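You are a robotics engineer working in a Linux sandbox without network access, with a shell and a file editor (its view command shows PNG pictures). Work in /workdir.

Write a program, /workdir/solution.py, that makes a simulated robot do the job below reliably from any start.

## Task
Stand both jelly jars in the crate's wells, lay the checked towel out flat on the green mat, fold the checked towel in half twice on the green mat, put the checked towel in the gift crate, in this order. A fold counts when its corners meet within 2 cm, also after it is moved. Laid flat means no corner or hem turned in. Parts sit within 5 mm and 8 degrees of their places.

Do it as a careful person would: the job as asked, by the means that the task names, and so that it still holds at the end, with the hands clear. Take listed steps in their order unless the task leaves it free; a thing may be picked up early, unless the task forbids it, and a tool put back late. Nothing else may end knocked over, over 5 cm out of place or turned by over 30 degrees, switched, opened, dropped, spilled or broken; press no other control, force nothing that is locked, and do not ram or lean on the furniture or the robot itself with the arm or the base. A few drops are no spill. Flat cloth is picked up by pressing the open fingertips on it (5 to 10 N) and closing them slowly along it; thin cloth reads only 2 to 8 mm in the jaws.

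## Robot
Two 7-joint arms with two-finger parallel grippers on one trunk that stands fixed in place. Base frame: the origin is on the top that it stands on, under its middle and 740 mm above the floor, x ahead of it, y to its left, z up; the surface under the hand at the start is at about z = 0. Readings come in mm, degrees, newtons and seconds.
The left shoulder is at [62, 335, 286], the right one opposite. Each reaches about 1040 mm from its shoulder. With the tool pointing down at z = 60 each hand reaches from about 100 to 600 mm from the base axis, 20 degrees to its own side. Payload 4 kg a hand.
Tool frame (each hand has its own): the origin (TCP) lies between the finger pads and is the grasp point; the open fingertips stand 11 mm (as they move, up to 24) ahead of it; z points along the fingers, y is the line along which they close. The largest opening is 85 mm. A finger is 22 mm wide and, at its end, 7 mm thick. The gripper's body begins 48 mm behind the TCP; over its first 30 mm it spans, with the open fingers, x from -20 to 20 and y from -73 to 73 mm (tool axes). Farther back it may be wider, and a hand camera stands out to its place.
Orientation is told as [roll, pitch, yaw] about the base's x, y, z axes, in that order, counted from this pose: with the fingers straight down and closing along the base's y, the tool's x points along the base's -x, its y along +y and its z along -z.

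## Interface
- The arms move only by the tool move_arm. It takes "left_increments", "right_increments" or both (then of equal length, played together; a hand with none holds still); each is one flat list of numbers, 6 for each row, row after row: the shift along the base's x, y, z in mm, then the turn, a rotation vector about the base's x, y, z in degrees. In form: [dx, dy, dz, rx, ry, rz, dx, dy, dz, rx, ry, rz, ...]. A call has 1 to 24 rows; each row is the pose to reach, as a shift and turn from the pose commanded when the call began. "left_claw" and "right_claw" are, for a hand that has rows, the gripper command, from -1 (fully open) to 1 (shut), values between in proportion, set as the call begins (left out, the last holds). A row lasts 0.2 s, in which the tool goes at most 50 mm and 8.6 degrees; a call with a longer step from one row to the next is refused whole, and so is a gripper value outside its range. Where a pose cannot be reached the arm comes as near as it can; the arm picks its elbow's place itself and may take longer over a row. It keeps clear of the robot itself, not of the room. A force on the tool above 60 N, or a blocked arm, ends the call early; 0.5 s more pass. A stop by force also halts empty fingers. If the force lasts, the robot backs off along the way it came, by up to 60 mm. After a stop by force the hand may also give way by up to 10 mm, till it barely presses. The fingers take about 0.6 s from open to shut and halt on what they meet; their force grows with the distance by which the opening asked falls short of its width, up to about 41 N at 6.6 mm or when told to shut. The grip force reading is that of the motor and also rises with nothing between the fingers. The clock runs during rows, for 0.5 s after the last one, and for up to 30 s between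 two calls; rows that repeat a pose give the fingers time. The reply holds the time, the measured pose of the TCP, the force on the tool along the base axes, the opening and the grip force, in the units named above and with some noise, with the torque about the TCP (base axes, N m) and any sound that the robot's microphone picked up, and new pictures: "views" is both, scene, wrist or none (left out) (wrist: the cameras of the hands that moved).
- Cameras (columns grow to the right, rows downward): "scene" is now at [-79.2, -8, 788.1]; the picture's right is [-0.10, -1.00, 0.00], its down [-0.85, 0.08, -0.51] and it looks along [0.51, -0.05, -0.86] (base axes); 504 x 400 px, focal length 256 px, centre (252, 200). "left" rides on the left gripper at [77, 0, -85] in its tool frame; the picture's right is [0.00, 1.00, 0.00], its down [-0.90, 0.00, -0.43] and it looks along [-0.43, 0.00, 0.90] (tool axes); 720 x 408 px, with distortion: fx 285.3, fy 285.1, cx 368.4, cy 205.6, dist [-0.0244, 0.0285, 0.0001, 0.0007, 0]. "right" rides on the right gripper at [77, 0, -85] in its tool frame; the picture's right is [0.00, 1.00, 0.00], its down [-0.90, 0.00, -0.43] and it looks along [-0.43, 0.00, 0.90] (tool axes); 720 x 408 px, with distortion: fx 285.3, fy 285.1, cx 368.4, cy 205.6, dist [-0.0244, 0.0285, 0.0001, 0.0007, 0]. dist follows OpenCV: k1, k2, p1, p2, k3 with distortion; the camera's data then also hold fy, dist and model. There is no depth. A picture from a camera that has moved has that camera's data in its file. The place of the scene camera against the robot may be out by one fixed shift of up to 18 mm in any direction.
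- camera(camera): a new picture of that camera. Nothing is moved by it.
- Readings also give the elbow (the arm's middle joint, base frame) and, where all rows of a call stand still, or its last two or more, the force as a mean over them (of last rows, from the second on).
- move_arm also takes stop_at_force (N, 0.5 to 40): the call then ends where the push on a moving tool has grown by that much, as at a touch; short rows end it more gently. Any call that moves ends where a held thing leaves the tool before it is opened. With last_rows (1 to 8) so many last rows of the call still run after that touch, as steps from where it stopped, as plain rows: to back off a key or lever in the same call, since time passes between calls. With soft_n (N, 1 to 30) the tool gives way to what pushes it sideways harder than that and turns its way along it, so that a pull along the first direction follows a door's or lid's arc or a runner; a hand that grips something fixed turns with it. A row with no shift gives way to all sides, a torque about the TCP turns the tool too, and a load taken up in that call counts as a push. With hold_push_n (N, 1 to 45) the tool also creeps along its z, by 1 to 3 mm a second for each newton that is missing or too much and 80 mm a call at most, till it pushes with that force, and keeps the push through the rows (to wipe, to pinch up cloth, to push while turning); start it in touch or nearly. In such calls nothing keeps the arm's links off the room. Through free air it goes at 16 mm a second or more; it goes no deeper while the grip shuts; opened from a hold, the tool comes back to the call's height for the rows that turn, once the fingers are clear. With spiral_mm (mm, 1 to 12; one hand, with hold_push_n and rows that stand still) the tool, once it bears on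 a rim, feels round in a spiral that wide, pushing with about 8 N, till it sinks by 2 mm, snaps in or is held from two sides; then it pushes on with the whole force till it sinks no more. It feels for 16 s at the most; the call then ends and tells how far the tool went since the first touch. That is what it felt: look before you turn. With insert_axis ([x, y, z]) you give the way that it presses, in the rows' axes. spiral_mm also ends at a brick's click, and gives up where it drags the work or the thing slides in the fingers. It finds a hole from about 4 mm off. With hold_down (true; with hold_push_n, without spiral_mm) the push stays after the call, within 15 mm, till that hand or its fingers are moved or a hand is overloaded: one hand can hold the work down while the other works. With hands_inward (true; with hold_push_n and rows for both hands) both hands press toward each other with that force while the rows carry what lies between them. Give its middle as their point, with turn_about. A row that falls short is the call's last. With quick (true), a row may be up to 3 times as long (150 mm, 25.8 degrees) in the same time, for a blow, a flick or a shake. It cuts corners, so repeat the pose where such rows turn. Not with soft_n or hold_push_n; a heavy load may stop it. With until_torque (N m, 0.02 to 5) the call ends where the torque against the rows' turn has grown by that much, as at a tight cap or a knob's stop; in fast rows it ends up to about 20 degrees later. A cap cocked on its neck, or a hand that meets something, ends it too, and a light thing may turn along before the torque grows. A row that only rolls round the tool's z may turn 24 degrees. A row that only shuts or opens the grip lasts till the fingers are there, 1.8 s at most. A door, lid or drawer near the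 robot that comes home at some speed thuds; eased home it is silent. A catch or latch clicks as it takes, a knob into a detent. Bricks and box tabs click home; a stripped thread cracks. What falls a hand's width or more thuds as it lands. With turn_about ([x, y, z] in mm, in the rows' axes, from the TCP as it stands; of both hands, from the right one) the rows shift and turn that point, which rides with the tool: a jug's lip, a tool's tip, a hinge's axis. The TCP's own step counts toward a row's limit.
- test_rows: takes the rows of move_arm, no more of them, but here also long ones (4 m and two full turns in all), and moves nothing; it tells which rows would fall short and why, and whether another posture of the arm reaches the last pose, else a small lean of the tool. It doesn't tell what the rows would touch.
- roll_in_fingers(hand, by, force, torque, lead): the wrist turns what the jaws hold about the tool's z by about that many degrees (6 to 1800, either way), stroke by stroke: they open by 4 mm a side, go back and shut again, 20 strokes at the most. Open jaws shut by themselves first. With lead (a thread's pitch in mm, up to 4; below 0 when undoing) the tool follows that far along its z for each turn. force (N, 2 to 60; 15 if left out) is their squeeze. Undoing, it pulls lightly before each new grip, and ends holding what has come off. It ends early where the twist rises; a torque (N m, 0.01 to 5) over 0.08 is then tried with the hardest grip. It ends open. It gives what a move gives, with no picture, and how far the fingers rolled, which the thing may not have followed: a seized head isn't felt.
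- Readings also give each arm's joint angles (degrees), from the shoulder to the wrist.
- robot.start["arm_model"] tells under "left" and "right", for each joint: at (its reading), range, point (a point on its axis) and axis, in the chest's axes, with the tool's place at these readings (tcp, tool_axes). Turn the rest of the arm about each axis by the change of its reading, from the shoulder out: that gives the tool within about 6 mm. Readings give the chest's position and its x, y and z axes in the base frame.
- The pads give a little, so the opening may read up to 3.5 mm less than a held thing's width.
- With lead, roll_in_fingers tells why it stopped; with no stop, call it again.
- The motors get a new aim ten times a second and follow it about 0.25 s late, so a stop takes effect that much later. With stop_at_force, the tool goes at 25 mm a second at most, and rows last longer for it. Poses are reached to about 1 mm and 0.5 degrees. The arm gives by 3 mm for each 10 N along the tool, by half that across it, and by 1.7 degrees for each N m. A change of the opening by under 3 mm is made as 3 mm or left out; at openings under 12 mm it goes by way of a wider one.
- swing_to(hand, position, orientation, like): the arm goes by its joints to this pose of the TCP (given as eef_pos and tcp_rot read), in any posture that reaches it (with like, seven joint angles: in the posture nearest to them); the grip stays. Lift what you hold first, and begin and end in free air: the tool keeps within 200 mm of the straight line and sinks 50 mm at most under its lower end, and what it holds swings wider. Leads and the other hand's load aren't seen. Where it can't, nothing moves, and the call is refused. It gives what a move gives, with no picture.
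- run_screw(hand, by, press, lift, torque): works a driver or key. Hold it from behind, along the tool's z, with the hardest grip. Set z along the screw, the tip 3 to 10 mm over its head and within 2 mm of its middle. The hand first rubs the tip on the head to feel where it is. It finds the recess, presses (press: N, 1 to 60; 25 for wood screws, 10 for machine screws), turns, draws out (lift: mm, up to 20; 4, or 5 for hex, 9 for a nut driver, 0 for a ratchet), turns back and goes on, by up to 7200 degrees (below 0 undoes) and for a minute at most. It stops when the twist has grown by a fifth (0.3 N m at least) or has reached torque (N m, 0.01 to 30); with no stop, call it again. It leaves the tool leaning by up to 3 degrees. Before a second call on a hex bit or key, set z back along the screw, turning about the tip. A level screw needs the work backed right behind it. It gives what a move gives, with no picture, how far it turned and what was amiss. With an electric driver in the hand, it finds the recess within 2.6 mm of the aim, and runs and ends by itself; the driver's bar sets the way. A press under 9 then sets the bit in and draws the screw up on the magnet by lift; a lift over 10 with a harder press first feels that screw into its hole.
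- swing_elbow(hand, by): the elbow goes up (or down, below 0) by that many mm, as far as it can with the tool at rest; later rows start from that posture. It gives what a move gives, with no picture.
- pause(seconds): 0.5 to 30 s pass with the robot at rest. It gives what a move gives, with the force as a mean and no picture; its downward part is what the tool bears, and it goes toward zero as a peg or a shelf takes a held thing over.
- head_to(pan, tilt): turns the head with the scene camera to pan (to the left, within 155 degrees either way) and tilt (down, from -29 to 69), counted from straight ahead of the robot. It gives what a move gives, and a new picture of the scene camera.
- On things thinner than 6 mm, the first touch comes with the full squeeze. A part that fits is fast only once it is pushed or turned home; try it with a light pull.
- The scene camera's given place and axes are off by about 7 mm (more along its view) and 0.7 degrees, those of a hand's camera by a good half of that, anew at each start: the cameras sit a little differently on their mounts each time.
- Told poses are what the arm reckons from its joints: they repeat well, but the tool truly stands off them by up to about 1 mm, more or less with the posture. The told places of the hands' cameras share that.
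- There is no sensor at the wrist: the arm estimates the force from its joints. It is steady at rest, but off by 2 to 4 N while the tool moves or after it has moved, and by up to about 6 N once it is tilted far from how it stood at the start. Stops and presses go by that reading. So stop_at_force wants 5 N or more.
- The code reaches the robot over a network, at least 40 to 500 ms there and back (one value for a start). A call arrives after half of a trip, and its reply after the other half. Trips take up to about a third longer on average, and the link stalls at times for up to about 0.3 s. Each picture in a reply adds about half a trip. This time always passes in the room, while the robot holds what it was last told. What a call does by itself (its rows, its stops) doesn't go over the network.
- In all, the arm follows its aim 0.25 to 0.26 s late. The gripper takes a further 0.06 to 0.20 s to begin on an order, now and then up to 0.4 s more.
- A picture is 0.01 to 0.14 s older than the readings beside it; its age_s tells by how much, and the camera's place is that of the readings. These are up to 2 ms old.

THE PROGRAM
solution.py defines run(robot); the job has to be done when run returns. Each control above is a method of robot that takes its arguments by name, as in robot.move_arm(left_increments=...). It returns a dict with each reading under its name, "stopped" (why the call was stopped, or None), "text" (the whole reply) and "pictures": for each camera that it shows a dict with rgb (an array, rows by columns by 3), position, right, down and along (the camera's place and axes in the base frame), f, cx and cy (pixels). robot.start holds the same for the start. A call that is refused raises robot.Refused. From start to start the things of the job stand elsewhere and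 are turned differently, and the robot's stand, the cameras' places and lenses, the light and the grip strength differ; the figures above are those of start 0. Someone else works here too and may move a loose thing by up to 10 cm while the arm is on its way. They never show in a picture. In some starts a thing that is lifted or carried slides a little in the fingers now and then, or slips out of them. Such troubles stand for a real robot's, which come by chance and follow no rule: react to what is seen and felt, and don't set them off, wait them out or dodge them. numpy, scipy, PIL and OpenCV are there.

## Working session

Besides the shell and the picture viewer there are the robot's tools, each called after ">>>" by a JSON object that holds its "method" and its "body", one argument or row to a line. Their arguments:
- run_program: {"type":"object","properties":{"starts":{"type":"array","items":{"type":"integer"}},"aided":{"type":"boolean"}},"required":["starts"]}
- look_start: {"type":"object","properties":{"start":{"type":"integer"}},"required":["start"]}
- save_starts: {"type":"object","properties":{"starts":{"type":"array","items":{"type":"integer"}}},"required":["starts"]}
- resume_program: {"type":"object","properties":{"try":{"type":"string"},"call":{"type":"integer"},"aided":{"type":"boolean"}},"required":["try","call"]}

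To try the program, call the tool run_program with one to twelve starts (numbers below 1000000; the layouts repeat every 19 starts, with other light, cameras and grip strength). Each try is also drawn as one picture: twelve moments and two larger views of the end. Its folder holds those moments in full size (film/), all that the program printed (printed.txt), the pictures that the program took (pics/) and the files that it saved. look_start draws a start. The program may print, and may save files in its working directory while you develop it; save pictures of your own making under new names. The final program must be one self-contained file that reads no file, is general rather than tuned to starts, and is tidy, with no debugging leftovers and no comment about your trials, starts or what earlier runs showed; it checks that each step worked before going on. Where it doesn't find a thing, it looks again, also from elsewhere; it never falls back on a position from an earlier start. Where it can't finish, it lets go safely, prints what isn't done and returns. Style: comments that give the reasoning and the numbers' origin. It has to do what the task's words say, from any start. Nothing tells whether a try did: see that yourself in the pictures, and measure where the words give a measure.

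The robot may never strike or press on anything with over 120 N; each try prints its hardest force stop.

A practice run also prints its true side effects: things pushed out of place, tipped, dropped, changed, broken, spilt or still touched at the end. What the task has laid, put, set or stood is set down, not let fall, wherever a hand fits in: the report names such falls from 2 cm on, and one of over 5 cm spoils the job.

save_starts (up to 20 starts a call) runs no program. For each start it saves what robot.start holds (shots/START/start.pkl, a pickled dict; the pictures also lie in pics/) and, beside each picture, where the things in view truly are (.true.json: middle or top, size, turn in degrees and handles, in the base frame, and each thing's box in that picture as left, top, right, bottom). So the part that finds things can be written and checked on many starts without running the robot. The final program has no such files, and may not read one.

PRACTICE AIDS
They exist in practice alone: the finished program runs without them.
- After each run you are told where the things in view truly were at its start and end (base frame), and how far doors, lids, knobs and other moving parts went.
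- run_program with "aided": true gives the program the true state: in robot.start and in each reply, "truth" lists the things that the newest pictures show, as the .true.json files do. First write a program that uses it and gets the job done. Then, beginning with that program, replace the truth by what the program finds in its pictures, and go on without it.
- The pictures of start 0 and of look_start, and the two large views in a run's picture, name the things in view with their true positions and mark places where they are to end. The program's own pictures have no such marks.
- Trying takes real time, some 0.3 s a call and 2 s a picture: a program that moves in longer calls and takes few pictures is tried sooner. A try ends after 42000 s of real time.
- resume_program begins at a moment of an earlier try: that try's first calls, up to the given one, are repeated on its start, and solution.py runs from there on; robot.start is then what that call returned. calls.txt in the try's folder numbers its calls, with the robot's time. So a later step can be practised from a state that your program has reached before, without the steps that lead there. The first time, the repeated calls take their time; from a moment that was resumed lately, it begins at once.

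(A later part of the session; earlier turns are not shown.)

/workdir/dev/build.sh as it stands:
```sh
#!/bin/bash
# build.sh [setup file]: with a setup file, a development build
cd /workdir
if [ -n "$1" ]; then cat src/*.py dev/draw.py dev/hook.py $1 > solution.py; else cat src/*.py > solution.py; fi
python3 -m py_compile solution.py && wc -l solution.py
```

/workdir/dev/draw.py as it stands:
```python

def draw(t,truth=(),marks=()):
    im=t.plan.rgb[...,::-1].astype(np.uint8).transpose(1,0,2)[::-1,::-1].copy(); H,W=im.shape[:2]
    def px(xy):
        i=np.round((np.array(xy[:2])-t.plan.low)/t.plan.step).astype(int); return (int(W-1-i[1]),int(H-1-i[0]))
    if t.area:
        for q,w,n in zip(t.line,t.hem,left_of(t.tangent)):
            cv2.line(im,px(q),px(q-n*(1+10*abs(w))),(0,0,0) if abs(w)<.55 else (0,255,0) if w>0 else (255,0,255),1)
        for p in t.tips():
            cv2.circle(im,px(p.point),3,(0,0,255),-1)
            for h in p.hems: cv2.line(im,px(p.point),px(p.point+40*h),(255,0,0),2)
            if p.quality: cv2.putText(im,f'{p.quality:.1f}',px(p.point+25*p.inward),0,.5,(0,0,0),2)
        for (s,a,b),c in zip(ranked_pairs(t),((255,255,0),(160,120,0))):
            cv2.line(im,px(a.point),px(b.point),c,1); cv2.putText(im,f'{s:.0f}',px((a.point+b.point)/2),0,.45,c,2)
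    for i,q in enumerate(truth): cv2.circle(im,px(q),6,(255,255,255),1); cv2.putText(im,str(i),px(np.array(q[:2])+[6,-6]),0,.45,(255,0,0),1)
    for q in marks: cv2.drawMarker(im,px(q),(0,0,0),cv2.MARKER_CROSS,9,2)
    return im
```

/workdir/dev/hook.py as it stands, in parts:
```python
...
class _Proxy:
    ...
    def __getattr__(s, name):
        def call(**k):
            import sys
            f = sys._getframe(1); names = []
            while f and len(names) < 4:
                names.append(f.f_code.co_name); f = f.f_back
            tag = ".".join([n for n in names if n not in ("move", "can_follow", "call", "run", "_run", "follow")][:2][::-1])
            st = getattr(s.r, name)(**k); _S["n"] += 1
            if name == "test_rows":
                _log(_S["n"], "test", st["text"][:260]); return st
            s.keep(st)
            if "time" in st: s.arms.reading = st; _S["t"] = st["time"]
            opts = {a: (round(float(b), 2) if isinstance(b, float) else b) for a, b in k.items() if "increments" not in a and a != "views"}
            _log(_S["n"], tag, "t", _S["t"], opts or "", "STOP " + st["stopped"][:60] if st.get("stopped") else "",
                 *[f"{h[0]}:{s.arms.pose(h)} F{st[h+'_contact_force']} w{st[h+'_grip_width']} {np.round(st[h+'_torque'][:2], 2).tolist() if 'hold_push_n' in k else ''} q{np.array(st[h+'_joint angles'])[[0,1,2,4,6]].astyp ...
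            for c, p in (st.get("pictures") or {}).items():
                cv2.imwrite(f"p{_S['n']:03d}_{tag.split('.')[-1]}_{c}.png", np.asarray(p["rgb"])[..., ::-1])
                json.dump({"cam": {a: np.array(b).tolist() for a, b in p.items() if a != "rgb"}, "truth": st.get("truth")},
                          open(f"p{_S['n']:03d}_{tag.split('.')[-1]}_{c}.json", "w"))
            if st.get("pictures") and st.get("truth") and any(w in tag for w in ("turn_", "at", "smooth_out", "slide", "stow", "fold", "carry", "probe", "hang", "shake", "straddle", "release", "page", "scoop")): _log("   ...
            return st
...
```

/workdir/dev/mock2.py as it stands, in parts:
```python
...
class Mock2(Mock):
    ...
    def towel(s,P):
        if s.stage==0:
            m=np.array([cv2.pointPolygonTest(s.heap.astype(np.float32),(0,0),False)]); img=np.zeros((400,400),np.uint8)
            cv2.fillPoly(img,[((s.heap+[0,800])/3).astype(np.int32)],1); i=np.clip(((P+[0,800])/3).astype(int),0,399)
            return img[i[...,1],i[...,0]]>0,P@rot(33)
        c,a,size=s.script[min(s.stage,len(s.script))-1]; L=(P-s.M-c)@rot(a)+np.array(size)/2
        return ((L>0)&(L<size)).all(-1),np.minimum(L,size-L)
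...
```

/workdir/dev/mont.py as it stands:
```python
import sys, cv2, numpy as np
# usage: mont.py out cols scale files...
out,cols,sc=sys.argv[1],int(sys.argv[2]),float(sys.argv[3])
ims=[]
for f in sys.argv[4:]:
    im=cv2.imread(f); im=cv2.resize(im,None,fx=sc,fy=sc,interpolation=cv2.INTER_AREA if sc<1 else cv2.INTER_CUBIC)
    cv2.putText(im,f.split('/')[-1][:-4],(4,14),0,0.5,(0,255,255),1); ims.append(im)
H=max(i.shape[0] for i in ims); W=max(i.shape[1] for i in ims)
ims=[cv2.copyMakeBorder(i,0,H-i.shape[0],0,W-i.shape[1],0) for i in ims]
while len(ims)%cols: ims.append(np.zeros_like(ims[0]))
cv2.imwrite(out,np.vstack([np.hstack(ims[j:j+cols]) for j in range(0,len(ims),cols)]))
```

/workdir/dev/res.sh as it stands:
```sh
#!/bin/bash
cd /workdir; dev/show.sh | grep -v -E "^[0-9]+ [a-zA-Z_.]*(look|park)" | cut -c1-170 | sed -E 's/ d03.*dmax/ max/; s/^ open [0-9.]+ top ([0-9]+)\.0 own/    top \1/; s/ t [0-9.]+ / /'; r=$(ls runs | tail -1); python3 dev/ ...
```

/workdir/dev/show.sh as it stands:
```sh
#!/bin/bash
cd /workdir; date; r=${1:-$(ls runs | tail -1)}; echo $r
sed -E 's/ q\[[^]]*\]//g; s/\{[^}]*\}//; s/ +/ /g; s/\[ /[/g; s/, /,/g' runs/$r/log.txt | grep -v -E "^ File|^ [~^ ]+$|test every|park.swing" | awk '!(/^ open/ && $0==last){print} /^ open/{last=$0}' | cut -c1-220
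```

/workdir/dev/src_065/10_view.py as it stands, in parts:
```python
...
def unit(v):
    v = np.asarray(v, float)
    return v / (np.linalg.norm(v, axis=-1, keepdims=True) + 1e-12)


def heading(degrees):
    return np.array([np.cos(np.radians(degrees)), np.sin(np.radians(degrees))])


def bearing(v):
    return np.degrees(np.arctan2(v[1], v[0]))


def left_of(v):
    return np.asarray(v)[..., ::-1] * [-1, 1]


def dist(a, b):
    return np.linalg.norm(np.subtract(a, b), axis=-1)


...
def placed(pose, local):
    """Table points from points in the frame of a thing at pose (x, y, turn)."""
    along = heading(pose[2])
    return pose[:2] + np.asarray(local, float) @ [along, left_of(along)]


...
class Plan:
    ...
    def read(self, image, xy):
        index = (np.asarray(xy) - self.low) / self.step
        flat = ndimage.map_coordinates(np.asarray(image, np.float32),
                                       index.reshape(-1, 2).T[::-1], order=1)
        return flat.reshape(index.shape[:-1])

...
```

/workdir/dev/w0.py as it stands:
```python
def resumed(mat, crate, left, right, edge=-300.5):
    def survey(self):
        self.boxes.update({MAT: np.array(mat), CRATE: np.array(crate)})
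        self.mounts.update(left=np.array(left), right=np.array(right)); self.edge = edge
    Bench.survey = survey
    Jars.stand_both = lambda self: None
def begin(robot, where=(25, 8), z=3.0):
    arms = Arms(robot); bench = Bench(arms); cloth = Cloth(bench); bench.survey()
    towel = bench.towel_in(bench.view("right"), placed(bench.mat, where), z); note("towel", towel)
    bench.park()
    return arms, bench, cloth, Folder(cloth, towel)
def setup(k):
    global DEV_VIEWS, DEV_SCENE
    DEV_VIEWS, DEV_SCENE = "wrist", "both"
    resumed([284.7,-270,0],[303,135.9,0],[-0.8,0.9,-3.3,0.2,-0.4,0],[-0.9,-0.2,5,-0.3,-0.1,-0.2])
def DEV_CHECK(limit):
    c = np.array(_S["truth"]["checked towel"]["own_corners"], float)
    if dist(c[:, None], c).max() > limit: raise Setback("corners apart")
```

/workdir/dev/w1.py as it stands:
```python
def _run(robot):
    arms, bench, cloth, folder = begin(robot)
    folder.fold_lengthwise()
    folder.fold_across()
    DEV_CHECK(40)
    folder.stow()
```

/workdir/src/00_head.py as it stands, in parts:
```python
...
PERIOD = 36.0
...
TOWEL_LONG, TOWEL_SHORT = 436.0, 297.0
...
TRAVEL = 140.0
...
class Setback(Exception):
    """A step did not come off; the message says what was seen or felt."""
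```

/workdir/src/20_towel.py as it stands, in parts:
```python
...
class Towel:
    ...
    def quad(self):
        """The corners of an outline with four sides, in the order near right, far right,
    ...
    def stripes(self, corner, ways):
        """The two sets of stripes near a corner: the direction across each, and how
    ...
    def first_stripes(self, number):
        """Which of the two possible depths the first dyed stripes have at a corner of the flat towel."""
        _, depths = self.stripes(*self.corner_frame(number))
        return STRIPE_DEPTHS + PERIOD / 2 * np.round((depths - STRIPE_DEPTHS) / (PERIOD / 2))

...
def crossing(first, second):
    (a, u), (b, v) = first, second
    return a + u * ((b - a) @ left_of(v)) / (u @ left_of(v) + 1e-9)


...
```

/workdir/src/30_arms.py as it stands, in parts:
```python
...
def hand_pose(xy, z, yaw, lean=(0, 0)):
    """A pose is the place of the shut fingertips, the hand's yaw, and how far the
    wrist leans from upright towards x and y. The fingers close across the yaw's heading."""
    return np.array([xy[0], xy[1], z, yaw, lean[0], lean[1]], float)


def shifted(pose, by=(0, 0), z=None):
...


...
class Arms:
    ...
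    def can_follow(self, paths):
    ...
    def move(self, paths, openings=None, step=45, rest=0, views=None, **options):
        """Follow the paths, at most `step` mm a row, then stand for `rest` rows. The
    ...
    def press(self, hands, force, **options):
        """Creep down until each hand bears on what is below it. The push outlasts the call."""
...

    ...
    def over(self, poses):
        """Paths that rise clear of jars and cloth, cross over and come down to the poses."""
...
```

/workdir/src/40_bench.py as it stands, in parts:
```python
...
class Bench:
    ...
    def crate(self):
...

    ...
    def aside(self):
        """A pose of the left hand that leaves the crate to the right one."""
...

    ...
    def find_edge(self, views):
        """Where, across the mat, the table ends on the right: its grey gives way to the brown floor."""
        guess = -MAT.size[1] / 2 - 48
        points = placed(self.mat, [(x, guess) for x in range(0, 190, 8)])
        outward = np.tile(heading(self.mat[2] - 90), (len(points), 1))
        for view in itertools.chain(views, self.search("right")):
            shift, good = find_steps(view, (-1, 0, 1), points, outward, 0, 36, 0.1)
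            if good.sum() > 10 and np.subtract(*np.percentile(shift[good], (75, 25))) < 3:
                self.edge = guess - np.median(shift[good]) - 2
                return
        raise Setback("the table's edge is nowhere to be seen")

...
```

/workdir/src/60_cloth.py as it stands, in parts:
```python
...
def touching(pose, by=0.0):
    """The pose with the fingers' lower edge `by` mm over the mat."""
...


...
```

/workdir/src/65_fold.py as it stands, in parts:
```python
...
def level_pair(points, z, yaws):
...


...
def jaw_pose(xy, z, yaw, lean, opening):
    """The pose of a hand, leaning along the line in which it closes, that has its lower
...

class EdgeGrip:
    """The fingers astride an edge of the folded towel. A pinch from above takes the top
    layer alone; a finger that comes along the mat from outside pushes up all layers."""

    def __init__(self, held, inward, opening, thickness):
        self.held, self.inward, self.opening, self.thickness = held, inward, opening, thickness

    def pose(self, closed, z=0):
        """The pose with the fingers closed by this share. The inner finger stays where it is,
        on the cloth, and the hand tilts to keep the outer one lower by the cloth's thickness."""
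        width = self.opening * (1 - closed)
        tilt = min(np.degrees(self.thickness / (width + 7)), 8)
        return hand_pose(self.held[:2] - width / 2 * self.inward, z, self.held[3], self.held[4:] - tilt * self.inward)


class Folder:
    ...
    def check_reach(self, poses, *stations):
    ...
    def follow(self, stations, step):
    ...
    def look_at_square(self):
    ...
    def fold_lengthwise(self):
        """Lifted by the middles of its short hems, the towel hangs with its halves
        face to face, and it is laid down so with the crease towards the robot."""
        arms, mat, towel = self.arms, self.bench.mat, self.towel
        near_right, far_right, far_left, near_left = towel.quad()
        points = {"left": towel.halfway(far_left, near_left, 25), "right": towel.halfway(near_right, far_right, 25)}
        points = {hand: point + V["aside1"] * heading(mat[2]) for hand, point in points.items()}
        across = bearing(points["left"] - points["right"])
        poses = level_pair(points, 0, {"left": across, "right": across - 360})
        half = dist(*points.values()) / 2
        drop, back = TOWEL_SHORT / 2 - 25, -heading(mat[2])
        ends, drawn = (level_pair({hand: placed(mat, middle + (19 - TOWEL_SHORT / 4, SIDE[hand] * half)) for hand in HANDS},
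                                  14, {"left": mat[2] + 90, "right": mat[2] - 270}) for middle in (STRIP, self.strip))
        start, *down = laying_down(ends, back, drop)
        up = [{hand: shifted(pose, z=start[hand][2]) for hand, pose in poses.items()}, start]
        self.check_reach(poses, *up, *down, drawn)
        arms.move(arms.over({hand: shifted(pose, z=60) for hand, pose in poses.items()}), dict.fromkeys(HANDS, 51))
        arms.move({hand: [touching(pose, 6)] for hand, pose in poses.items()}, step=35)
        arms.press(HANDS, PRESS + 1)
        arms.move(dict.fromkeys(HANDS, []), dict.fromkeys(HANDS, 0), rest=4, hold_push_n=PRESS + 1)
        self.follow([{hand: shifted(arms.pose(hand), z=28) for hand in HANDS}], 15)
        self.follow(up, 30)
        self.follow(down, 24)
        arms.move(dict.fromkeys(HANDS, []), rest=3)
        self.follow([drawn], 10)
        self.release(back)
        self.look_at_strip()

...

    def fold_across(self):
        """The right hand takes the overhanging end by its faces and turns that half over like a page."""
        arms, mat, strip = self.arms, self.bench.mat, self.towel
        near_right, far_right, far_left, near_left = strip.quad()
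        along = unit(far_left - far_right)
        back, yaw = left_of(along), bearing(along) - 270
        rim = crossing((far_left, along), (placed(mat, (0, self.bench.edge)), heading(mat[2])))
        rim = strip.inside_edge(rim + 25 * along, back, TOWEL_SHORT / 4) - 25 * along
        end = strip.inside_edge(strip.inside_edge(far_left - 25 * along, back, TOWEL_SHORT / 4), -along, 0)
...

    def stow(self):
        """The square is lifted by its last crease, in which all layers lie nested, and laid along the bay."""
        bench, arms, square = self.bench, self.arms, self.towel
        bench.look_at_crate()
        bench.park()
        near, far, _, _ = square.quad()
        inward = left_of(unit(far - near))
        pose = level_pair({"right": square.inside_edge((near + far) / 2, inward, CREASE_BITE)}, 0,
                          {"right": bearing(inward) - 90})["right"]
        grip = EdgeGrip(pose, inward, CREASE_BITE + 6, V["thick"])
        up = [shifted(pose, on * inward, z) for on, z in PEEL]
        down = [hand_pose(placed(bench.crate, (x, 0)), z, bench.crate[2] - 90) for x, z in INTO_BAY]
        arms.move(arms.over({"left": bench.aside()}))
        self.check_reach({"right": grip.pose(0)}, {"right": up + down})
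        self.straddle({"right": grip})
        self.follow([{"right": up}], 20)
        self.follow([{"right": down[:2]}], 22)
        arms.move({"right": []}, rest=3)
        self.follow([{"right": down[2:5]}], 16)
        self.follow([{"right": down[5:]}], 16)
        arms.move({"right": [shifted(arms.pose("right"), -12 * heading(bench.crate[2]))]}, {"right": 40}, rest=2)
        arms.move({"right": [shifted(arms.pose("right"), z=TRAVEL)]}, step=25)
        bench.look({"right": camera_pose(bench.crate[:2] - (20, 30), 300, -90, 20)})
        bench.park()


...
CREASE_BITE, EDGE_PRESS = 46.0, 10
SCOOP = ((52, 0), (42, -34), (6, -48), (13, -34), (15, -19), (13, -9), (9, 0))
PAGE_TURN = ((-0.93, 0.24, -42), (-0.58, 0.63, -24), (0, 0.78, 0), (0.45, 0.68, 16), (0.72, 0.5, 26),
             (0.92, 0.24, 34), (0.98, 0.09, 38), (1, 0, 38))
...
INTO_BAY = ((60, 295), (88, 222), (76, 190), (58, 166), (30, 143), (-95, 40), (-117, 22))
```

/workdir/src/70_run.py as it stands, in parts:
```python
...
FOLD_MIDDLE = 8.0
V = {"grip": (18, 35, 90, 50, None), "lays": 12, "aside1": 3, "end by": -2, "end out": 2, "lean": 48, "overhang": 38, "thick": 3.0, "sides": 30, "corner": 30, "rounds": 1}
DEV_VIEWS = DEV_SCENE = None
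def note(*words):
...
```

```bash
cd /workdir; python3 - <<'E'
s=open('/workdir/src/65_fold.py').read()
old=s[s.index('    def fold_across(self):'):s.index('    def stow(self):')]
new='''    def feel_edge(self):
        """Touch the table's side with the fingertip that is later to rise close by it."""
        arms, bench = self.arms, self.bench
        inward = heading(bench.mat[2] + 90)
        rim = placed(bench.mat, (self.strip[0], bench.edge))
        above, outside, touch, inside = (scoop_pose(rim - out * inward, z, inward, SCOOP_OPENING)
                                         for out, z in ((25, 20), (10, -7), (0, -7), (-12, -7)))
        arms.move(arms.over({"right": above}), {"right": SCOOP_OPENING})
        arms.move({"right": [outside]}, step=15)
        if arms.move({"right": [inside]}, step=2, stop_at_force=6):
            raise Setback("the table's edge is not where it was seen")
        arms.move({"right": []}, rest=1)
        note("felt edge", bench.edge, (arms.pose("right") - touch)[:2] @ inward)
        bench.edge += (arms.pose("right") - touch)[:2] @ inward
        arms.move({"right": [outside, above]})
        self.strip[1] = bench.edge - V["overhang"] + TOWEL_LONG / 2

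    def fold_across(self):
        """The right hand takes the overhanging end by its faces and turns that half over like a page."""
        arms, mat, strip = self.arms, self.bench.mat, self.towel
        near_right, far_right, far_left, near_left = strip.quad()
        end = (far_left + near_left) / 2
        along = unit(end - (near_right + far_right) / 2)
        back = left_of(along)
        rim = crossing((end, along), (placed(mat, (0, self.bench.edge)), heading(mat[2])))
        # The drooping end does not show its length, but the checks on the table do.
        _, depths = strip.stripes(rim - 56 * back, np.array([along, back]))
        overhang = (self.first_stripes[0] - depths[0] - 8) % PERIOD + 8
        note("overhang", overhang, TOWEL_LONG - dist(rim, end), "rim", rim, "end", end)
        scoop = [scoop_pose(rim - out * along, z, along, SCOOP_OPENING) for out, z in SCOOP]
        start, height = rim - SCOOP[-1][0] * along, SCOOP[-1][1]
        bite = overhang - SCOOP[-1][0]
        end = end - (bite + V["end by"]) * along - V["end out"] * back
        middle, half, yaw = (start + end) / 2, (end - start) / 2, scoop[0][3]
        page = [hand_pose(middle + part * half, 15 + up * np.linalg.norm(half), yaw, lean * along)
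                for part, up, lean in PAGE_TURN]
        self.check_reach({"right": scoop[0]}, {"right": scoop + page})
        arms.move(arms.over({"left": self.bench.aside(), "right": scoop[0]}), {"right": SCOOP_OPENING})
        arms.move({"right": scoop[1:3]}, step=12, rest=1, views=DEV_VIEWS)
        arms.move({"right": scoop[3:]}, step=6, rest=1, views=DEV_VIEWS)
        # The fingers act sooner than the arm, so only small steps keep the lower one in its place.
        for opening in np.linspace(SCOOP_OPENING, 0, 6)[1:]:
            arms.move({"right": [scoop_pose(start, height, along, opening)]}, {"right": opening},
                      rest=1 + 2 * (opening == 0), views=DEV_VIEWS if opening == 0 else None)
        self.follow([{"right": page[:4]}], 25)
        self.follow([{"right": page[4:]}], 20)
        last = page[-1]
        arms.move({"right": [jaw_pose(last[:2], last[2], yaw, last[4:], 24)]}, {"right": 24}, rest=2)
        away = jaw_pose(last[:2] + (bite + 12) * along, last[2], yaw, last[4:], 24)
        arms.move({"right": [away]}, step=10, views=DEV_VIEWS)
        arms.move({"right": [shifted(away, z=TRAVEL)]})
        self.look_at_square()

'''
s=s.replace(old,new)
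s=s.replace('''class EdgeGrip:''','''def scoop_pose(xy, z, inward, opening):
    """The right hand, leaning out over the table's edge, with its lower fingertip at this place."""
    return jaw_pose(xy, z, bearing(inward) - 270, -V["lean"] * inward, opening)


class EdgeGrip:''')
s=s.replace("SCOOP = ((52, 0), (42, -34), (6, -48), (13, -34), (15, -19), (13, -9), (9, 0))","SCOOP_OPENING = 66.0\nSCOOP = ((40, 10), (34, -24), (2.5, -35), (2.5, 4))")
s=s.replace("""        arms, mat, towel = self.arms, self.bench.mat, self.towel
        near_right, far_right, far_left, near_left = towel.quad()
        points =""","""        arms, mat, towel = self.arms, self.bench.mat, self.towel
        self.feel_edge()
        near_right, far_right, far_left, near_left = towel.quad()
        points =""")
open('/workdir/src/65_fold.py','w').write(s)
s=open('/workdir/src/70_run.py').read()
s=s.replace('"lean": 48, "overhang": 38','"lean": 52, "overhang": 26').replace('"lays": 12','"lays": 14').replace('"end out": 2','"end out": 0')
open('/workdir/src/70_run.py','w').write(s)
s=open('/workdir/src/40_bench.py').read()
s=s.replace("np.median(shift[good]) - 2","np.median(shift[good])")
open('/workdir/src/40_bench.py','w').write(s)
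E
sed -i 's/edge=-300.5/edge=-298.5/' dev/w0.py; cat dev/mock2.py | head -60; dev/build.sh; python3 dev/mock2.py 0 2 2>&1 | tail -5
```

```text
import sys; sys.path.insert(0,'/workdir/dev'); from mock import *
import cv2
def rot(a): a=np.radians(a); return np.array([[np.cos(a),-np.sin(a)],[np.sin(a),np.cos(a)]])
class Mock2(Mock):
    def __init__(s,k,script):
        super().__init__(k); T=s.start['truth']
        s.M=np.array([t for t in T if 'mat' in t['name']][0]['top'][:2]); s.C=s.M+[18,405]
        s.J=[np.array([*t['centre'][:2],82.]) for t in T if 'jar' in t['name']]; s.held=None
        s.heap=np.array([t for t in T if 'towel' in t['name']][0]['corners'])[:,:2]; s.script=script; s.stage=0; s.cloth=False
        s.hook=Mock2.after
    def towel(s,P):
        if s.stage==0:
            m=np.array([cv2.pointPolygonTest(s.heap.astype(np.float32),(0,0),False)]); img=np.zeros((400,400),np.uint8)
            cv2.fillPoly(img,[((s.heap+[0,800])/3).astype(np.int32)],1); i=np.clip(((P+[0,800])/3).astype(int),0,399)
            return img[i[...,1],i[...,0]]>0,P@rot(33)
        c,a,size=s.script[min(s.stage,len(s.script))-1]; L=(P-s.M-c)@rot(a)+np.array(size)/2
        return ((L>0)&(L<size)).all(-1),np.minimum(L,size-L)
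    def render(s,st,h):
        p=dict(s.start['pictures'][h])
        if h=='scene': return p
        R=Rot.from_euler('xyz',st[h+'_tcp_rot'],degrees=True).as_matrix()@R0
        p['position']=np.array(st[h+'_eef_pos'])+R@[77,0,-85]
        for k,v in(('right',[0,1,0]),('down',[-.9026,0,-.4305]),('along',[-.4305,0,.9026])): p[k]=R@v
        p['dist']=[0]*5; u,v=np.meshgrid(np.arange(720),np.arange(408))
        ray=((u-p['cx'])/p['f'])[...,None]*p['right']+((v-p['cy'])/p['fy'])[...,None]*p['down']+p['along']
        at=lambda z:p['position'][:2]+ray[...,:2]*((z-p['position'][2])/np.minimum(ray[...,2:],-.01))
        im=np.zeros((408,720,3))+130; im[at(0)[...,1]<s.M[1]-300]=(150,110,70)
        im[(np.abs(at(2)-s.M)<[195,270]).all(-1)]=(100,135,85)
        im[(np.abs(at(40)-s.C)<[173.5,104]).all(-1)]=(220,160,95)
        m,L=s.towel(at(3)); d=((L-22.7)%36<18).sum(-1)
        im[m]=np.array([(245,230,200),(245,190,140),(240,140,50)])[d[m]]
        for j in s.J:
            r=np.linalg.norm(at(j[2])-j[:2],axis=-1); im[r<25.5]=(200,150,50); im[r<21]=(245,240,230)
        p['rgb']=cv2.GaussianBlur(im,(0,0),.7).astype(np.uint8); return p
    def after(s,st,k):
        for h in('left','right'):
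            if h+'_increments' not in k: continue
            P=np.array(st[h+'_eef_pos'])
            if k.get(h+'_claw')==1:
                near=[j for j in s.J if np.linalg.norm(j[:2]-P[:2])<10]
                if near: s.held=near[0]; st[h+'_grip_width']=55.7
                else: s.cloth=True; st[h+'_grip_width']=6.0
            elif h+'_claw' in k:
                if s.held is not None: s.held[2]=87; s.held=None
                if s.cloth: s.cloth=False; s.stage+=1
            if h=='left' and s.held is not None: s.held[:]=P+[0,0,18]
        if abs(k.get('left_claw',0)-.53)<.01 and 'hold_push_n' not in k: s.stage+=1
        if k.get('views') in('wrist','both'): st['pictures']={h:s.render(st,h) for h in('left','right') if h+'_increments' in k}
    def camera(s,camera):
        st=dict(s.st); st['pictures']={camera:s.render(st,camera)}; return st
    def test_rows(s,**k):
        for h in('left','right'):
            if h+'_increments' not in k: continue
            rows=np.array(k[h+'_increments']).reshape(-1,6); assert len(rows)<=24
        return {'text':'every row is in reach'}
if __name__=='__main__':
    for k in map(int,sys.argv[1:]):
        m=load(); F=(297,436)
        r=Mock2(k,[((110,20),85,F),((160,0),3,F),((60,10),-3,F),((24,10),2,F),((95,-105),1,(148,410)),((95,-10),1,(148,218)),((-16,405),90,(148,218))])
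        r.script[2]=((60,10),-3,F); del r.script[2]
1694 solution.py
Not done: the towel is not folded in the crate
/tmp/tmpol7ab2wi
Beginning the towel again: the table's edge is not where it was seen
Not done: the towel is not folded in the crate
/tmp/tmpmaeoq0ir
```

```bash
cd /workdir; python3 - <<'E'
s=open('/workdir/dev/mock2.py').read()
s=s.replace("""        if abs(k.get('left_claw',0)-.53)""","""        if k.get('stop_at_force')==6: st['stopped']='touch'; st['right_eef_pos']=list(np.array(st['right_eef_pos'])-[0,12,0])
        if abs(k.get('left_claw',0)-.53)""")
open('/workdir/dev/mock2.py','w').write(s)
E
python3 dev/mock2.py 0 2>&1 | tail -5; dev/build.sh "dev/w0.py dev/w1.py"
```

```text
Beginning the towel again: touch
Not done: the towel is not folded in the crate
/tmp/tmp9lelkjz0
1806 solution.py
```

```bash
cd /workdir; sed -i "s/^    def after(s,st,k):/    def after(s,st,k):\n        st['stopped']=None/" dev/mock2.py; dev/build.sh >/dev/null; python3 dev/mock2.py 0 2>&1 | tail -5; dev/build.sh "dev/w0.py dev/w1.py"
```

```text
/tmp/tmp09uomj6g
1806 solution.py
```

>>> {"method": "resume_program", "body": {
  "try": "037_start7",
  "call": 61,
  "aided": true
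}}

```text
start 7: the program ran to its end; ended at 315 s after 64 calls; force stops 0; side effects: none; picture: runs/073_start7/film.png
truly, at the start (base frame, mm): cactus jelly jar middle [473.0, 343.0, 41.0], turned 130.0 degrees; cactus jelly jar middle [281.0, 343.0, 41.0], turned -121.0 degrees; checked towel middle [612.0, -312.0, 19.0], its own corners [[735.0, -411.0, 16.0], [636.0, -414.0, 5.0], [522.0, -248.0, 1.0], [665.0, -242.0, 24.0]], 22% lying open; green mat top [285.0, -270.0, 2.0], turned 90.0 degrees; gift crate top [269.0, 135.0, 5.0], turned 90.0 degrees; gift crate middle [303.0, 135.0, 20.0], turned 90.0 degrees
truly, at the end (base frame, mm): cactus jelly jar middle [473.0, 343.0, 41.0], turned 130.0 degrees; cactus jelly jar middle [281.0, 343.0, 41.0], turned -121.0 degrees; checked towel middle [256.0, 147.0, 16.0], its own corners [[334.0, 81.0, 6.0], [362.0, 105.0, 6.0], [379.0, 112.0, 6.0], [360.0, 104.0, 8.0]], 24% lying open; green mat top [285.0, -270.0, 2.0], turned 90.0 degrees; gift crate top [269.0, 135.0, 5.0], turned 90.0 degrees; gift crate middle [303.0, 135.0, 20.0], turned 90.0 degrees
0.98 | 0.48 | 0.25[8,11,5,9] | sim 315s wall 853s
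```

```bash
cd /workdir; dev/res.sh right 12
```

```text
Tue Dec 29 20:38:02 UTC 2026
073_start7
TOWEL 0 area 0.98 open 1.0 top 16.0 own [[168,-56,3],[460,-52,6],[465,-482,3],[170,-476,4]] max 519
2 fold_lengthwise.feel_edge r:[379.9 -568.6 42.9 -179.9 0.1 -52.2] F[0.9,1.5,2.8] w66.5 
3 fold_lengthwise.feel_edge r:[379.4 -553.3 14.8 -180.3 -0.2 -51.6] F[2.7,0.7,2.2] w66.5 
4 fold_lengthwise.feel_edge STOP stopped in row 8 (right hand): the force on the tool changed r:[380. -543.8 15.3 -180.1 -0.2 -51.4] F[2.4,-0.3,1.1] w66.5 
5 fold_lengthwise.feel_edge r:[379.9 -544.1 15.5 -180.1 -0.2 -51.9] F[2.2,-1.1,1.3] w66.5 
NOTE felt edge -298.5 -0.8156154276666712
6 fold_lengthwise.feel_edge r:[380. -567.7 42.5 -179.8 0.3 -52.1] F[2.8,1.1,-0.1] w66.5 
8 fold_lengthwise l:[316.7 -71.9 99.4 90.5 -0.1 -0.2] F[0.0,0.6,1.1] w51.1 r:[319.8 -457.6 99.2 -269.7 0.1 -0.1] F[-0.2,1.3,2.3] w51.1 
9 fold_lengthwise l:[316.8 -71.5 60. 90.5 -0.1 -0.1] F[0.0,0.4,1.3] w51.1 r:[319.6 -457.9 59.4 -269.7 0.1 -0.1] F[-1.9,0.3,3.1] w51.1 
10 fold_lengthwise l:[317.8 -73.1 7.2 90.4 0.1 0.2] F[1.1,0.3,1.2] w51.1 r:[320.3 -458.3 8. -269.7 0.1 -0.1] F[-1.1,1.8,2.9] w51.1 
11 fold_lengthwise.press l:[317.9 -73. 0.4 90.5 -0. 0.1] F[-0.3,1.6,7.9] w51.6 [-0.12,0.18] r:[320.2 -458.3 2.1 -269.7 0. -0.1] F[-0.4,0.2,0.8] w51.1 [-0.03,-0.17
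12 fold_lengthwise.press l:[317.8 -73. 0.4 90.5 -0. 0.1] F[-0.2,1.6,8.0] w51.6 [-0.11,0.19] r:[320.4 -458.4 1.2 -269.7 -0. -0. ] F[-1.2,0.6,8.4] w52.1 [0.01,-0.18
13 fold_lengthwise l:[317.3 -74.2 3.9 90.2 -0.1 0.5] F[-1.6,-1.7,8.2] w2.4 [-0.03,-0.17] r:[320.4 -459. 4.6 -269.5 -0.2 0.1] F[-1.3,2.7,8.0] w4.3 [-0.28,-0.06]
14 fold_lengthwise l:[317.4 -72.6 24.3 90.3 -0. 0.4] F[-0.5,-0.2,-0.6] w2.4 r:[319.8 -458.7 25.7 -269.5 -0.1 0.1] F[0.7,0.4,0.2] w2.4 
    top 44 [[193,-51,3],[440,-51,7],[444,-483,3],[195,-483,4]] max 500
15 fold_lengthwise l:[513.6 -114.1 145.6 90.3 0.1 -0.1] F[-1.4,1.0,-0.5] w2.4 r:[513.9 -500.2 145.4 -270.1 0.2 -0. ] F[-0.4,1.1,1.5] w2.4 
    top 163 [[507,-95,17],[517,-94,19],[514,-526,20],[509,-522,16]] max 432
16 fold_lengthwise l:[338.8 -114.1 14.3 89.8 -0. -0.1] F[0.9,0.7,1.2] w2.4 r:[338.1 -499.7 13.7 -270. -0.3 0.1] F[0.4,1.5,2.9] w2.4 
    top 32 [[462,-91,6],[465,-92,10],[465,-524,5],[458,-523,3]] max 433
17 fold_lengthwise l:[339.1 -114. 14.4 89.8 0.1 -0.1] F[1.1,0.5,0.8] w2.4 r:[338.5 -499.6 14.1 -270. -0.2 0.1] F[0.1,1.6,2.9] w2.4 
18 fold_lengthwise l:[324.3 -184.2 13.8 89.8 0.1 -0.2] F[0.2,0.5,0.1] w2.4 r:[324.6 -570.7 13.8 -270.1 -0.2 0. ] F[0.7,3.0,3.0] w2.4 
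    top 31 [[440,-157,7],[444,-159,10],[449,-589,-5],[442,-587,-6]] max 432
19 fold_lengthwise.release l:[316.7 -184.3 13.8 89.8 -0. -0.1] F[-0.6,0.4,0.9] w36.5 r:[316.9 -570.5 13.9 -270. 0.1 -0. ] F[0.2,1.7,1.1] w36.5 
20 fold_lengthwise.release l:[316.4 -184.2 139.9 89.9 0.1 -0.1] F[-0.4,0.6,1.1] w36.5 r:[317.2 -570.3 140.4 -270. 0.1 -0. ] F[0.5,1.5,-0.6] w36.5 
    top 17 [[441,-157,7],[444,-159,10],[449,-590,-5],[442,-587,-6]] max 433
TOWEL 23 area 0.48 open 0.5 top 17.0 own [[441,-157,7],[444,-159,10],[449,-590,-5],[442,-587,-6]] max 433
NOTE quad [[303.0,-595.0],[449.0,-585.0],[446.0,-156.0],[298.0,-158.0]] sides [146.3 429. 147.2 437.9] lacking [1.2 5.7 2.1 2.9] area 1.006
NOTE overhang 21.231490960134572 23.310022123801446 rim [375.5 -569.3] end [371.9 -156.6]
25 fold_across l:[433.6 476. 300.2 90.3 -0.2 0.2] F[0.2,-0.9,1.1] w85.2 r:[375.9 -584.4 68. -179.5 0.9 -52.2] F[1.2,2.5,3.2] w66.5 
26 fold_across l:[433.5 475.9 300.3 90.3 -0.2 0.1] F[0.2,-0.8,1.0] w85.2 r:[375.7 -585. 32.8 -179.4 0.8 -52.1] F[2.4,1.5,1.9] w66.5 
27 fold_across r:[375.2 -545.7 -13.3 -179.8 0.1 -52. ] F[1.2,-2.1,1.0] w66.5 
28 fold_across r:[375.8 -546.8 26.6 -179.3 0.6 -51.9] F[1.6,0.6,-0.8] w66.5 
    top 22 [[441,-157,7],[444,-159,10],[447,-591,1],[440,-589,0]] max 434
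29 fold_across r:[374.9 -553.3 22.4 -179.9 0.4 -52. ] F[2.1,2.7,2.3] w53.3 
30 fold_across r:[375.6 -558.1 17.9 -179.2 0.5 -51.9] F[2.2,1.8,1.7] w39.1 
31 fold_across r:[375.7 -562.9 14.7 -179.3 0.6 -51.9] F[0.9,2.2,1.6] w26.4 
32 fold_across r:[375.3 -568.2 9.2 -179.7 0.3 -52.1] F[1.2,-0.7,0.6] w13.2 
33 fold_across r:[375.9 -570.5 5.8 -179.7 0.3 -52.6] F[1.0,1.6,7.4] w3.1 
    top 21 [[441,-157,7],[444,-159,10],[447,-591,4],[441,-590,2]] max 434
34 fold_across r:[373.2 -283.8 148.6 -179.4 -0.3 16.4] F[-0.5,-1.0,1.1] w2.9 
    top 169 [[441,-157,7],[444,-160,10],[440,-254,156],[434,-264,155]] max 183
35 fold_across r:[372.1 -173.5 15.1 -179.2 -0.3 38. ] F[0.1,-0.7,4.5] w2.9 
    top 31 [[441,-157,6],[445,-159,7],[444,-150,15],[436,-156,19]] max 15
36 fold_across r:[371.5 -183.1 22.4 -179.7 0. 38. ] F[-0.7,1.5,0.2] w23.5 
37 fold_across r:[371.6 -152.5 21.1 -179.4 -0.6 38.1] F[-0.1,-1.4,3.1] w23.5 
    top 22 [[441,-157,3],[445,-159,4],[443,-148,4],[439,-153,10]] max 11
38 fold_across r:[371.5 -152.2 140.7 -179.7 -0.1 37.7] F[-1.9,0.5,1.2] w23.5 
TOWEL 41 area 0.25 open 0.26 top 22.0 own [[441,-157,3],[445,-159,4],[443,-148,4],[439,-153,10]] max 11
NOTE quad [[303.0,-367.0],[453.0,-368.0],[443.0,-145.0],[301.0,-148.0]] sides [149.4 223.2 141.8 218.8] lacking [1.6 1.8 4.6 2.5] area 0.983
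NOTE tops [440.7 -153.1]
44 stow l:[432.6 475.5 299.9 89.9 -0. -0. ] F[0.5,-0.7,-0.5] w85.2 
46 stow.straddle r:[377.4 -347.4 69.2 -0.4 0.2 -2.8] F[0.3,1.7,2.9] w52.3 
47 stow.straddle r:[377.9 -348. 9.2 -0.4 0.1 -2.8] F[-0.1,1.2,2.7] w52.3 
48 straddle.press r:[378.5 -347.6 1.5 -0.5 -0.1 -2.9] F[0.8,0.6,5.9] w52.3 [0.06,0.14]
49 straddle.press r:[378.5 -347.5 1.2 -0.4 -0.1 -2.9] F[0.6,0.1,9.8] w52.8 [0.11,0.21]
50 stow.straddle r:[378.9 -342. 2.7 -0.3 -0.2 -3.4] F[-1.7,0.8,11.7] w41.5 [0.18,-0.15]
51 stow.straddle r:[379. -336.9 4.3 -1. 0. -4.9] F[-1.4,-3.4,13.0] w28.1 [0.32,-0.34]
52 stow.straddle r:[378. -328.8 5. -0.4 -0.3 -7.5] F[0.2,-0.9,9.6] w16.1 [-0.12,-0.02]
53 stow.straddle r:[378.7 -323.3 4.9 -0.2 -0. -8.2] F[-0.2,-4.2,9.8] w12.5 [0.29,-0.02]
    top 28 [[441,-155,3],[445,-156,4],[444,-145,4],[440,-151,9]] max 11
54 stow.straddle r:[377.6 -321.1 25.1 -0.1 0.3 -8.3] F[-0.5,0.8,0.1] w7.7 
    top 47 [[441,-155,3],[445,-157,4],[444,-145,4],[440,-152,9]] max 12
55 stow r:[380.1 -161.8 295.4 -0.5 -0.2 0. ] F[-1.1,0.9,-0.1] w7.7 
    top 316 [[426,-168,97],[425,-162,91],[423,-147,90],[419,-146,110]] max 26
56 stow r:[391.4 135.8 221. -89.9 -0.2 -0. ] F[-1.2,0.5,0.7] w3.1 
    top 245 [[389,77,27],[397,99,14],[412,107,48],[418,115,41]] max 50
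57 stow r:[390.9 135.2 221.4 -90.1 -0. -0.1] F[0.6,0.9,1.7] w3.1 
58 stow r:[333.3 135.7 143.2 -90. 0. -0.1] F[-0.2,1.4,0.1] w3.1 
    top 168 [[366,81,6],[401,102,8],[418,100,41],[417,103,44]] max 67
59 stow r:[186.3 136.5 23.3 -90.1 -0.2 -0.1] F[1.4,-1.0,4.1] w3.6 
    top 47 [[335,81,6],[362,106,6],[379,113,6],[360,105,8]] max 54
60 stow r:[174.3 135.9 21.4 -90.1 -0.2 -0.1] F[1.2,1.1,1.9] w40.3 
61 stow r:[174. 135.1 140.2 -90.1 -0.2 -0.1] F[0.1,1.5,0.1] w40.3 
```

```bash
cd /workdir; ls runs/073_start7 | grep png; python3 dev/mont.py view/m.png 3 0.7 runs/073_start7/p0{27,28,33,35,53,54,55,56,59}*right.png
```

```text
film.png
p014_fold_lengthwise_left.png
p014_fold_lengthwise_right.png
p015_fold_lengthwise_left.png
p015_fold_lengthwise_right.png
p016_fold_lengthwise_left.png
p016_fold_lengthwise_right.png
p018_fold_lengthwise_left.png
p018_fold_lengthwise_right.png
p020_release_left.png
p020_release_right.png
p022_try_move_left.png
p022_try_move_right.png
p027_fold_across_right.png
p028_fold_across_right.png
p033_fold_across_right.png
p034_fold_across_right.png
p035_fold_across_right.png
p037_fold_across_right.png
p040_try_move_left.png
p040_try_move_right.png
p042_try_move_left.png
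p042_try_move_right.png
p053_straddle_right.png
p054_straddle_right.png
p055_stow_right.png
p056_stow_right.png
p058_stow_right.png
p059_stow_right.png
p062_try_move_right.png
t01_000.png
t02_023.png
t03_041.png
```

View /workdir/view/m.png

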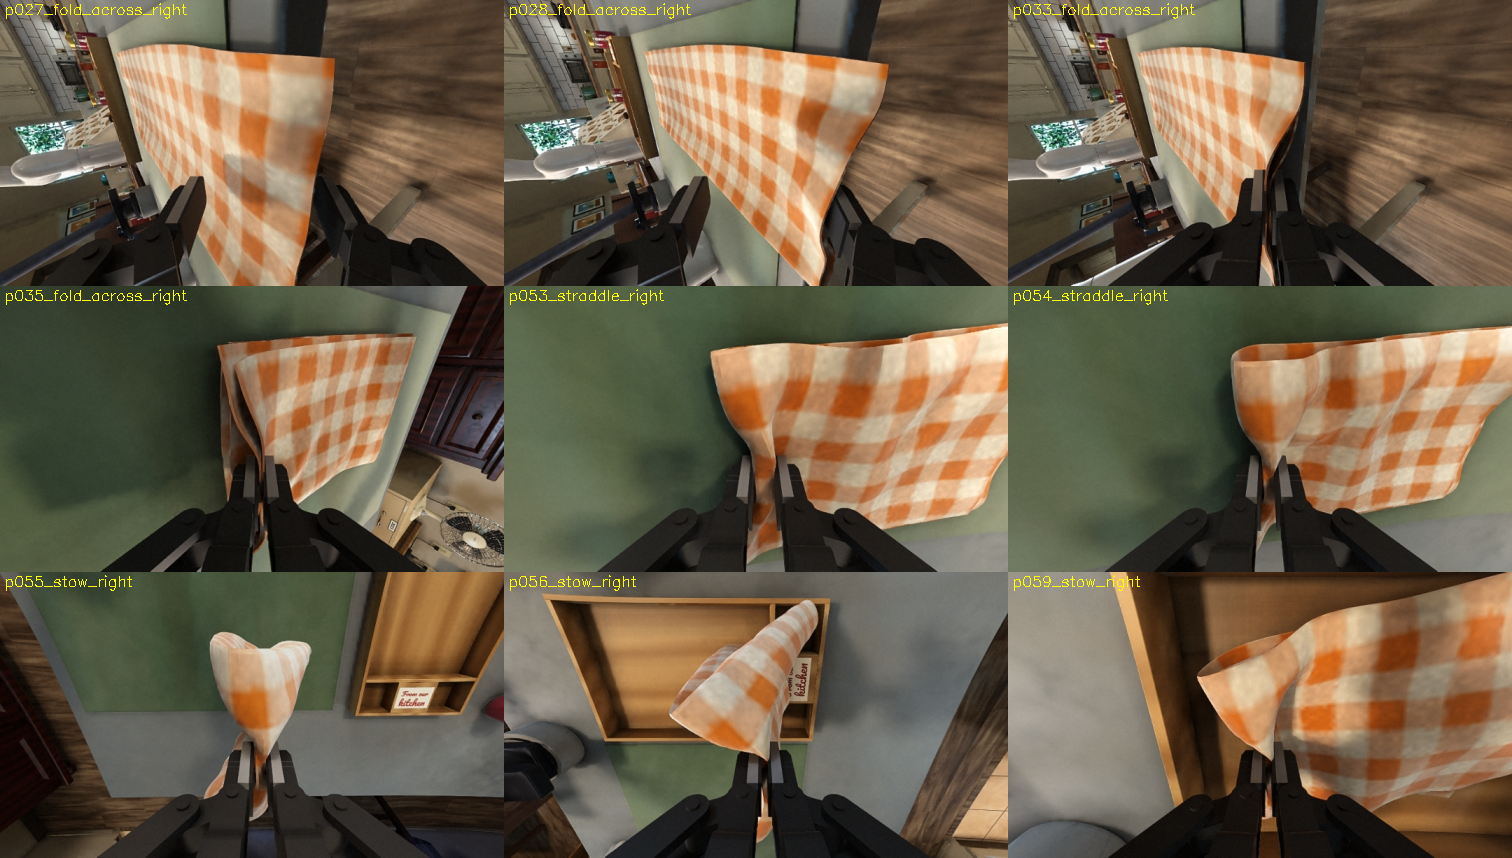

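```bash
cd /workdir; sed -n '98,108p' runs/073_start7/calls.txt; cat dev/w3.py; dev/show.sh 073_start7 | grep -E "^(39|40|41|42|43) "; grep -E "^(39|40|41|42|43) " runs/073_start7/log.txt | cut -c1-60;  python3 dev/mont.py view/m.png 2 1 runs/073_start7/p0{37,40}*right.png
```

```text
98 246.9 s move_arm
99 248.3 s move_arm
100 248.4 s test_rows
101 252.4 s move_arm
102 258.2 s swing_to
103 262.4 s move_arm
104 267.2 s swing_to
105 270.2 s move_arm
106 270.2 s test_rows
107 274.8 s move_arm
108 275.7 s move_arm
def _run(robot):
    arms, bench, cloth, folder = begin(robot, (95, 0), 10.0)
    folder.first_stripes = np.array([29, 13.5])
    bench.look_at_crate = lambda: None
    folder.stow()
40 look.try_move t 252.4 l:[419.4 149.7 260. 89.9 -0.1 0. ] F[-0.7,0.7,1.1] w85.2 r:[302.2 -268.6 217.5 -180.1 -12.1 0.3] F[0.9,2.3,0.2] w85.2 
42 look.try_move t 262.4 l:[400.7 196.3 298.7 180. -11.9 0.1] F[-1.0,-0.9,-0.2] w85.2 r:[420.3 -429.9 259.9 -90. -0. 0.3] F[-0.9,2.2,0.8] w85.2 
39 test every row is in reach
40 look.try_move t 252.4 {'right_claw': -1.0, 'left_claw': -
41 park.swing t 258.2 {'hand': 'right', 'position': [420.0, 
42 look.try_move t 262.4 {'left_claw': -1.0, 'right_claw': -
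43 park.swing t 267.2 {'hand': 'left', 'position': [420.0, 1
```

View /workdir/view/m.png

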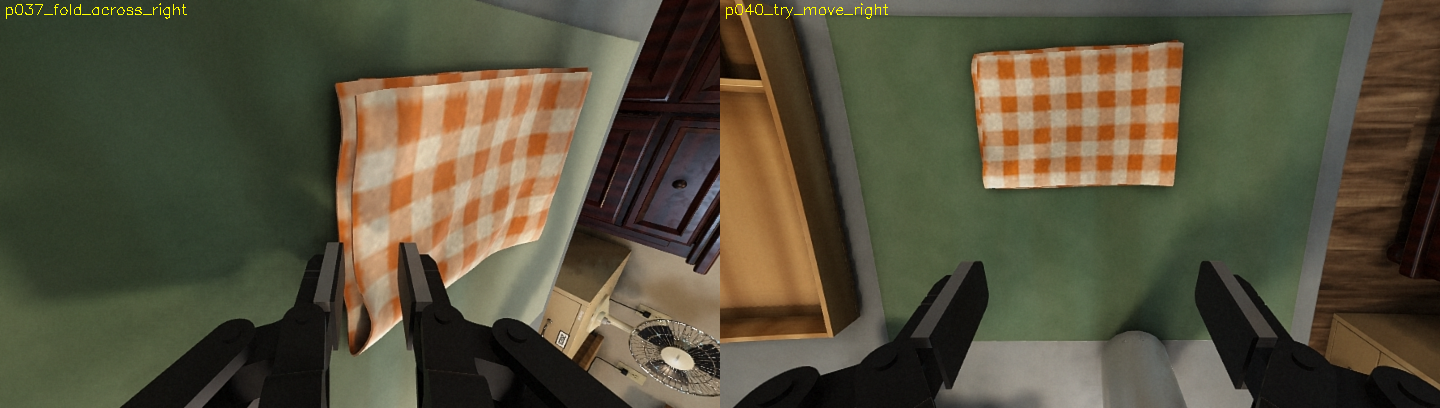

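```bash
cd /workdir; cat > dev/w8.py <<'E'
def scoop(arms, rim, along, lift=4):
    way = [scoop_pose(rim - out * along, z, along, SCOOP_OPENING) for out, z in SCOOP[:3] + ((2.5, lift),)]
    arms.move({"right": way[1:3]}, step=12, rest=1, views="wrist")
    arms.move({"right": way[3:]}, step=6, rest=1, views="wrist")
    for opening in np.linspace(SCOOP_OPENING, 0, 6)[1:]:
        arms.move({"right": [scoop_pose(rim - 2.5 * along, lift, along, opening)]}, {"right": opening},
                  rest=1 + 2 * (opening == 0), views=DEV_VIEWS if opening == 0 else None)
def slide(arms, bench, square):
    near, far, _, _ = square.quad()
    inward = left_of(unit(far - near)); apex = (near + far) / 2
    note("apex", apex)
    pose = level_pair({"right": apex + 4 * inward}, 0, {"right": bearing(inward) - 180})["right"]
    arms.move(arms.over({"left": bench.aside(), "right": shifted(pose, z=60)}), {"right": 60})
    arms.move({"right": [touching(pose, 12)]}, step=20)
    arms.press(["right"], 8, views="wrist")
    along = heading(bench.mat[2] + 90)
    rim = crossing((apex, along), (placed(bench.mat, (0, bench.edge)), heading(bench.mat[2])))
    for out in (-150, -40, -12, 9):
        arms.move({"right": [shifted(arms.pose("right"), rim - (out - 4) * along - arms.pose("right")[:2])]}, step=8, hold_push_n=8, views="wrist")
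    arms.move({"right": [shifted(arms.pose("right"), z=60)]}, step=20, views="wrist")
    return rim, along
def stow2(arms, bench, folder):
    rim, along = slide(arms, bench, folder.towel)
    arms.move(arms.over({"right": scoop_pose(rim - 40 * along, 10, along, SCOOP_OPENING)}), {"right": SCOOP_OPENING})
    scoop(arms, rim, along, 2)
    arms.move({"right": [scoop_pose(rim - 21 * along, 2, along, 0)]}, step=6, views="wrist")
    arms.move({"right": [scoop_pose(rim - 27 * along, -6, along, 24)]}, {"right": 24}, rest=1)
    arms.move({"right": [scoop_pose(rim - 36 * along, -20, along, SCOOP_OPENING)]}, {"right": SCOOP_OPENING}, rest=1, views="wrist")
    scoop(arms, rim, along)
    yaw = arms.pose("right")[3]
    up = [hand_pose(rim + on * along, z, yaw, lean * along) for on, z, lean in ((10, 40, -40), (60, 120, -20), (130, 190, 0), (160, 295, 0))]
    down = [hand_pose(placed(bench.crate, (x, 0)), z, bench.crate[2] - 270) for x, z in INTO_BAY]
    note("reach", arms.can_follow({"right": up + down}))
    folder.follow([{"right": up}], 20)
    folder.follow([{"right": down[:2]}], 22)
    arms.move({"right": []}, rest=3)
    folder.follow([{"right": down[2:5]}], 16)
    folder.follow([{"right": down[5:]}], 16)
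    arms.move({"right": [shifted(arms.pose("right"), -12 * heading(bench.crate[2]))]}, {"right": 40}, rest=2)
    arms.move({"right": [shifted(arms.pose("right"), z=TRAVEL)]}, step=25, views="wrist")
def _run(robot):
    arms, bench, cloth, folder = begin(robot, (95, 0), 10.0)
    bench.edge = -299.3
    stow2(arms, bench, folder)
E
sed -i 's/"release", "page", "scoop")/"release", "page", "scoop", "press")/' dev/hook.py; dev/build.sh "dev/w0.py dev/w8.py"
```

```text
1844 solution.py
```

>>> {"method": "resume_program", "body": {
  "try": "073_start7",
  "call": 101,
  "aided": true
}}

```text
start 7: the program ran to its end; ended at 311 s after 31 calls; force stops 0; side effects: none; picture: runs/074_start7/film.png
truly, at the start (base frame, mm): cactus jelly jar middle [473.0, 343.0, 41.0], turned 130.0 degrees; cactus jelly jar middle [281.0, 343.0, 41.0], turned -121.0 degrees; checked towel middle [612.0, -312.0, 19.0], its own corners [[735.0, -411.0, 16.0], [636.0, -414.0, 5.0], [522.0, -248.0, 1.0], [665.0, -242.0, 24.0]], 22% lying open; green mat top [285.0, -270.0, 2.0], turned 90.0 degrees; gift crate top [269.0, 135.0, 5.0], turned 90.0 degrees; gift crate middle [303.0, 135.0, 20.0], turned 90.0 degrees
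truly, at the end (base frame, mm): cactus jelly jar middle [473.0, 343.0, 41.0], turned 130.0 degrees; cactus jelly jar middle [281.0, 343.0, 41.0], turned -121.0 degrees; checked towel middle [378.0, -260.0, 5.0], its own corners [[441.0, -157.0, 3.0], [445.0, -159.0, 4.0], [441.0, -153.0, 4.0], [438.0, -159.0, 9.0]], 27% lying open; green mat top [285.0, -270.0, 2.0], turned 90.0 degrees; gift crate top [269.0, 135.0, 5.0], turned 90.0 degrees; press lid middle [348.0, 515.0, 21.0], turned 90.0 degrees; press lever middle [190.0, 480.0, 25.0], turned 180.0 degrees; press base middle [310.0, 730.0, 14.0], turned 90.0 degrees
0.25 |    ~~~~^^^^^^^^^^^^^^^
  File "solution.py", line 1844, in _run
    stow2(arms, bench, folder)
    ~~~~~^^^^^^^^^^^^^^^^^^^^^
  File "solution.py", line 1834, in stow2
    folder.follow([{"right": up}], 20)
    ~~~~~~~~~~~~~^^^^^^^^^^^^^^^^^^^^^
  File "solution.py", line 1512, in follow
    raise Setback("the towel slipped from the fingers")
<run_path>.Setback: the towel slipped from the fingers
 | sim 310s wall 205s
```

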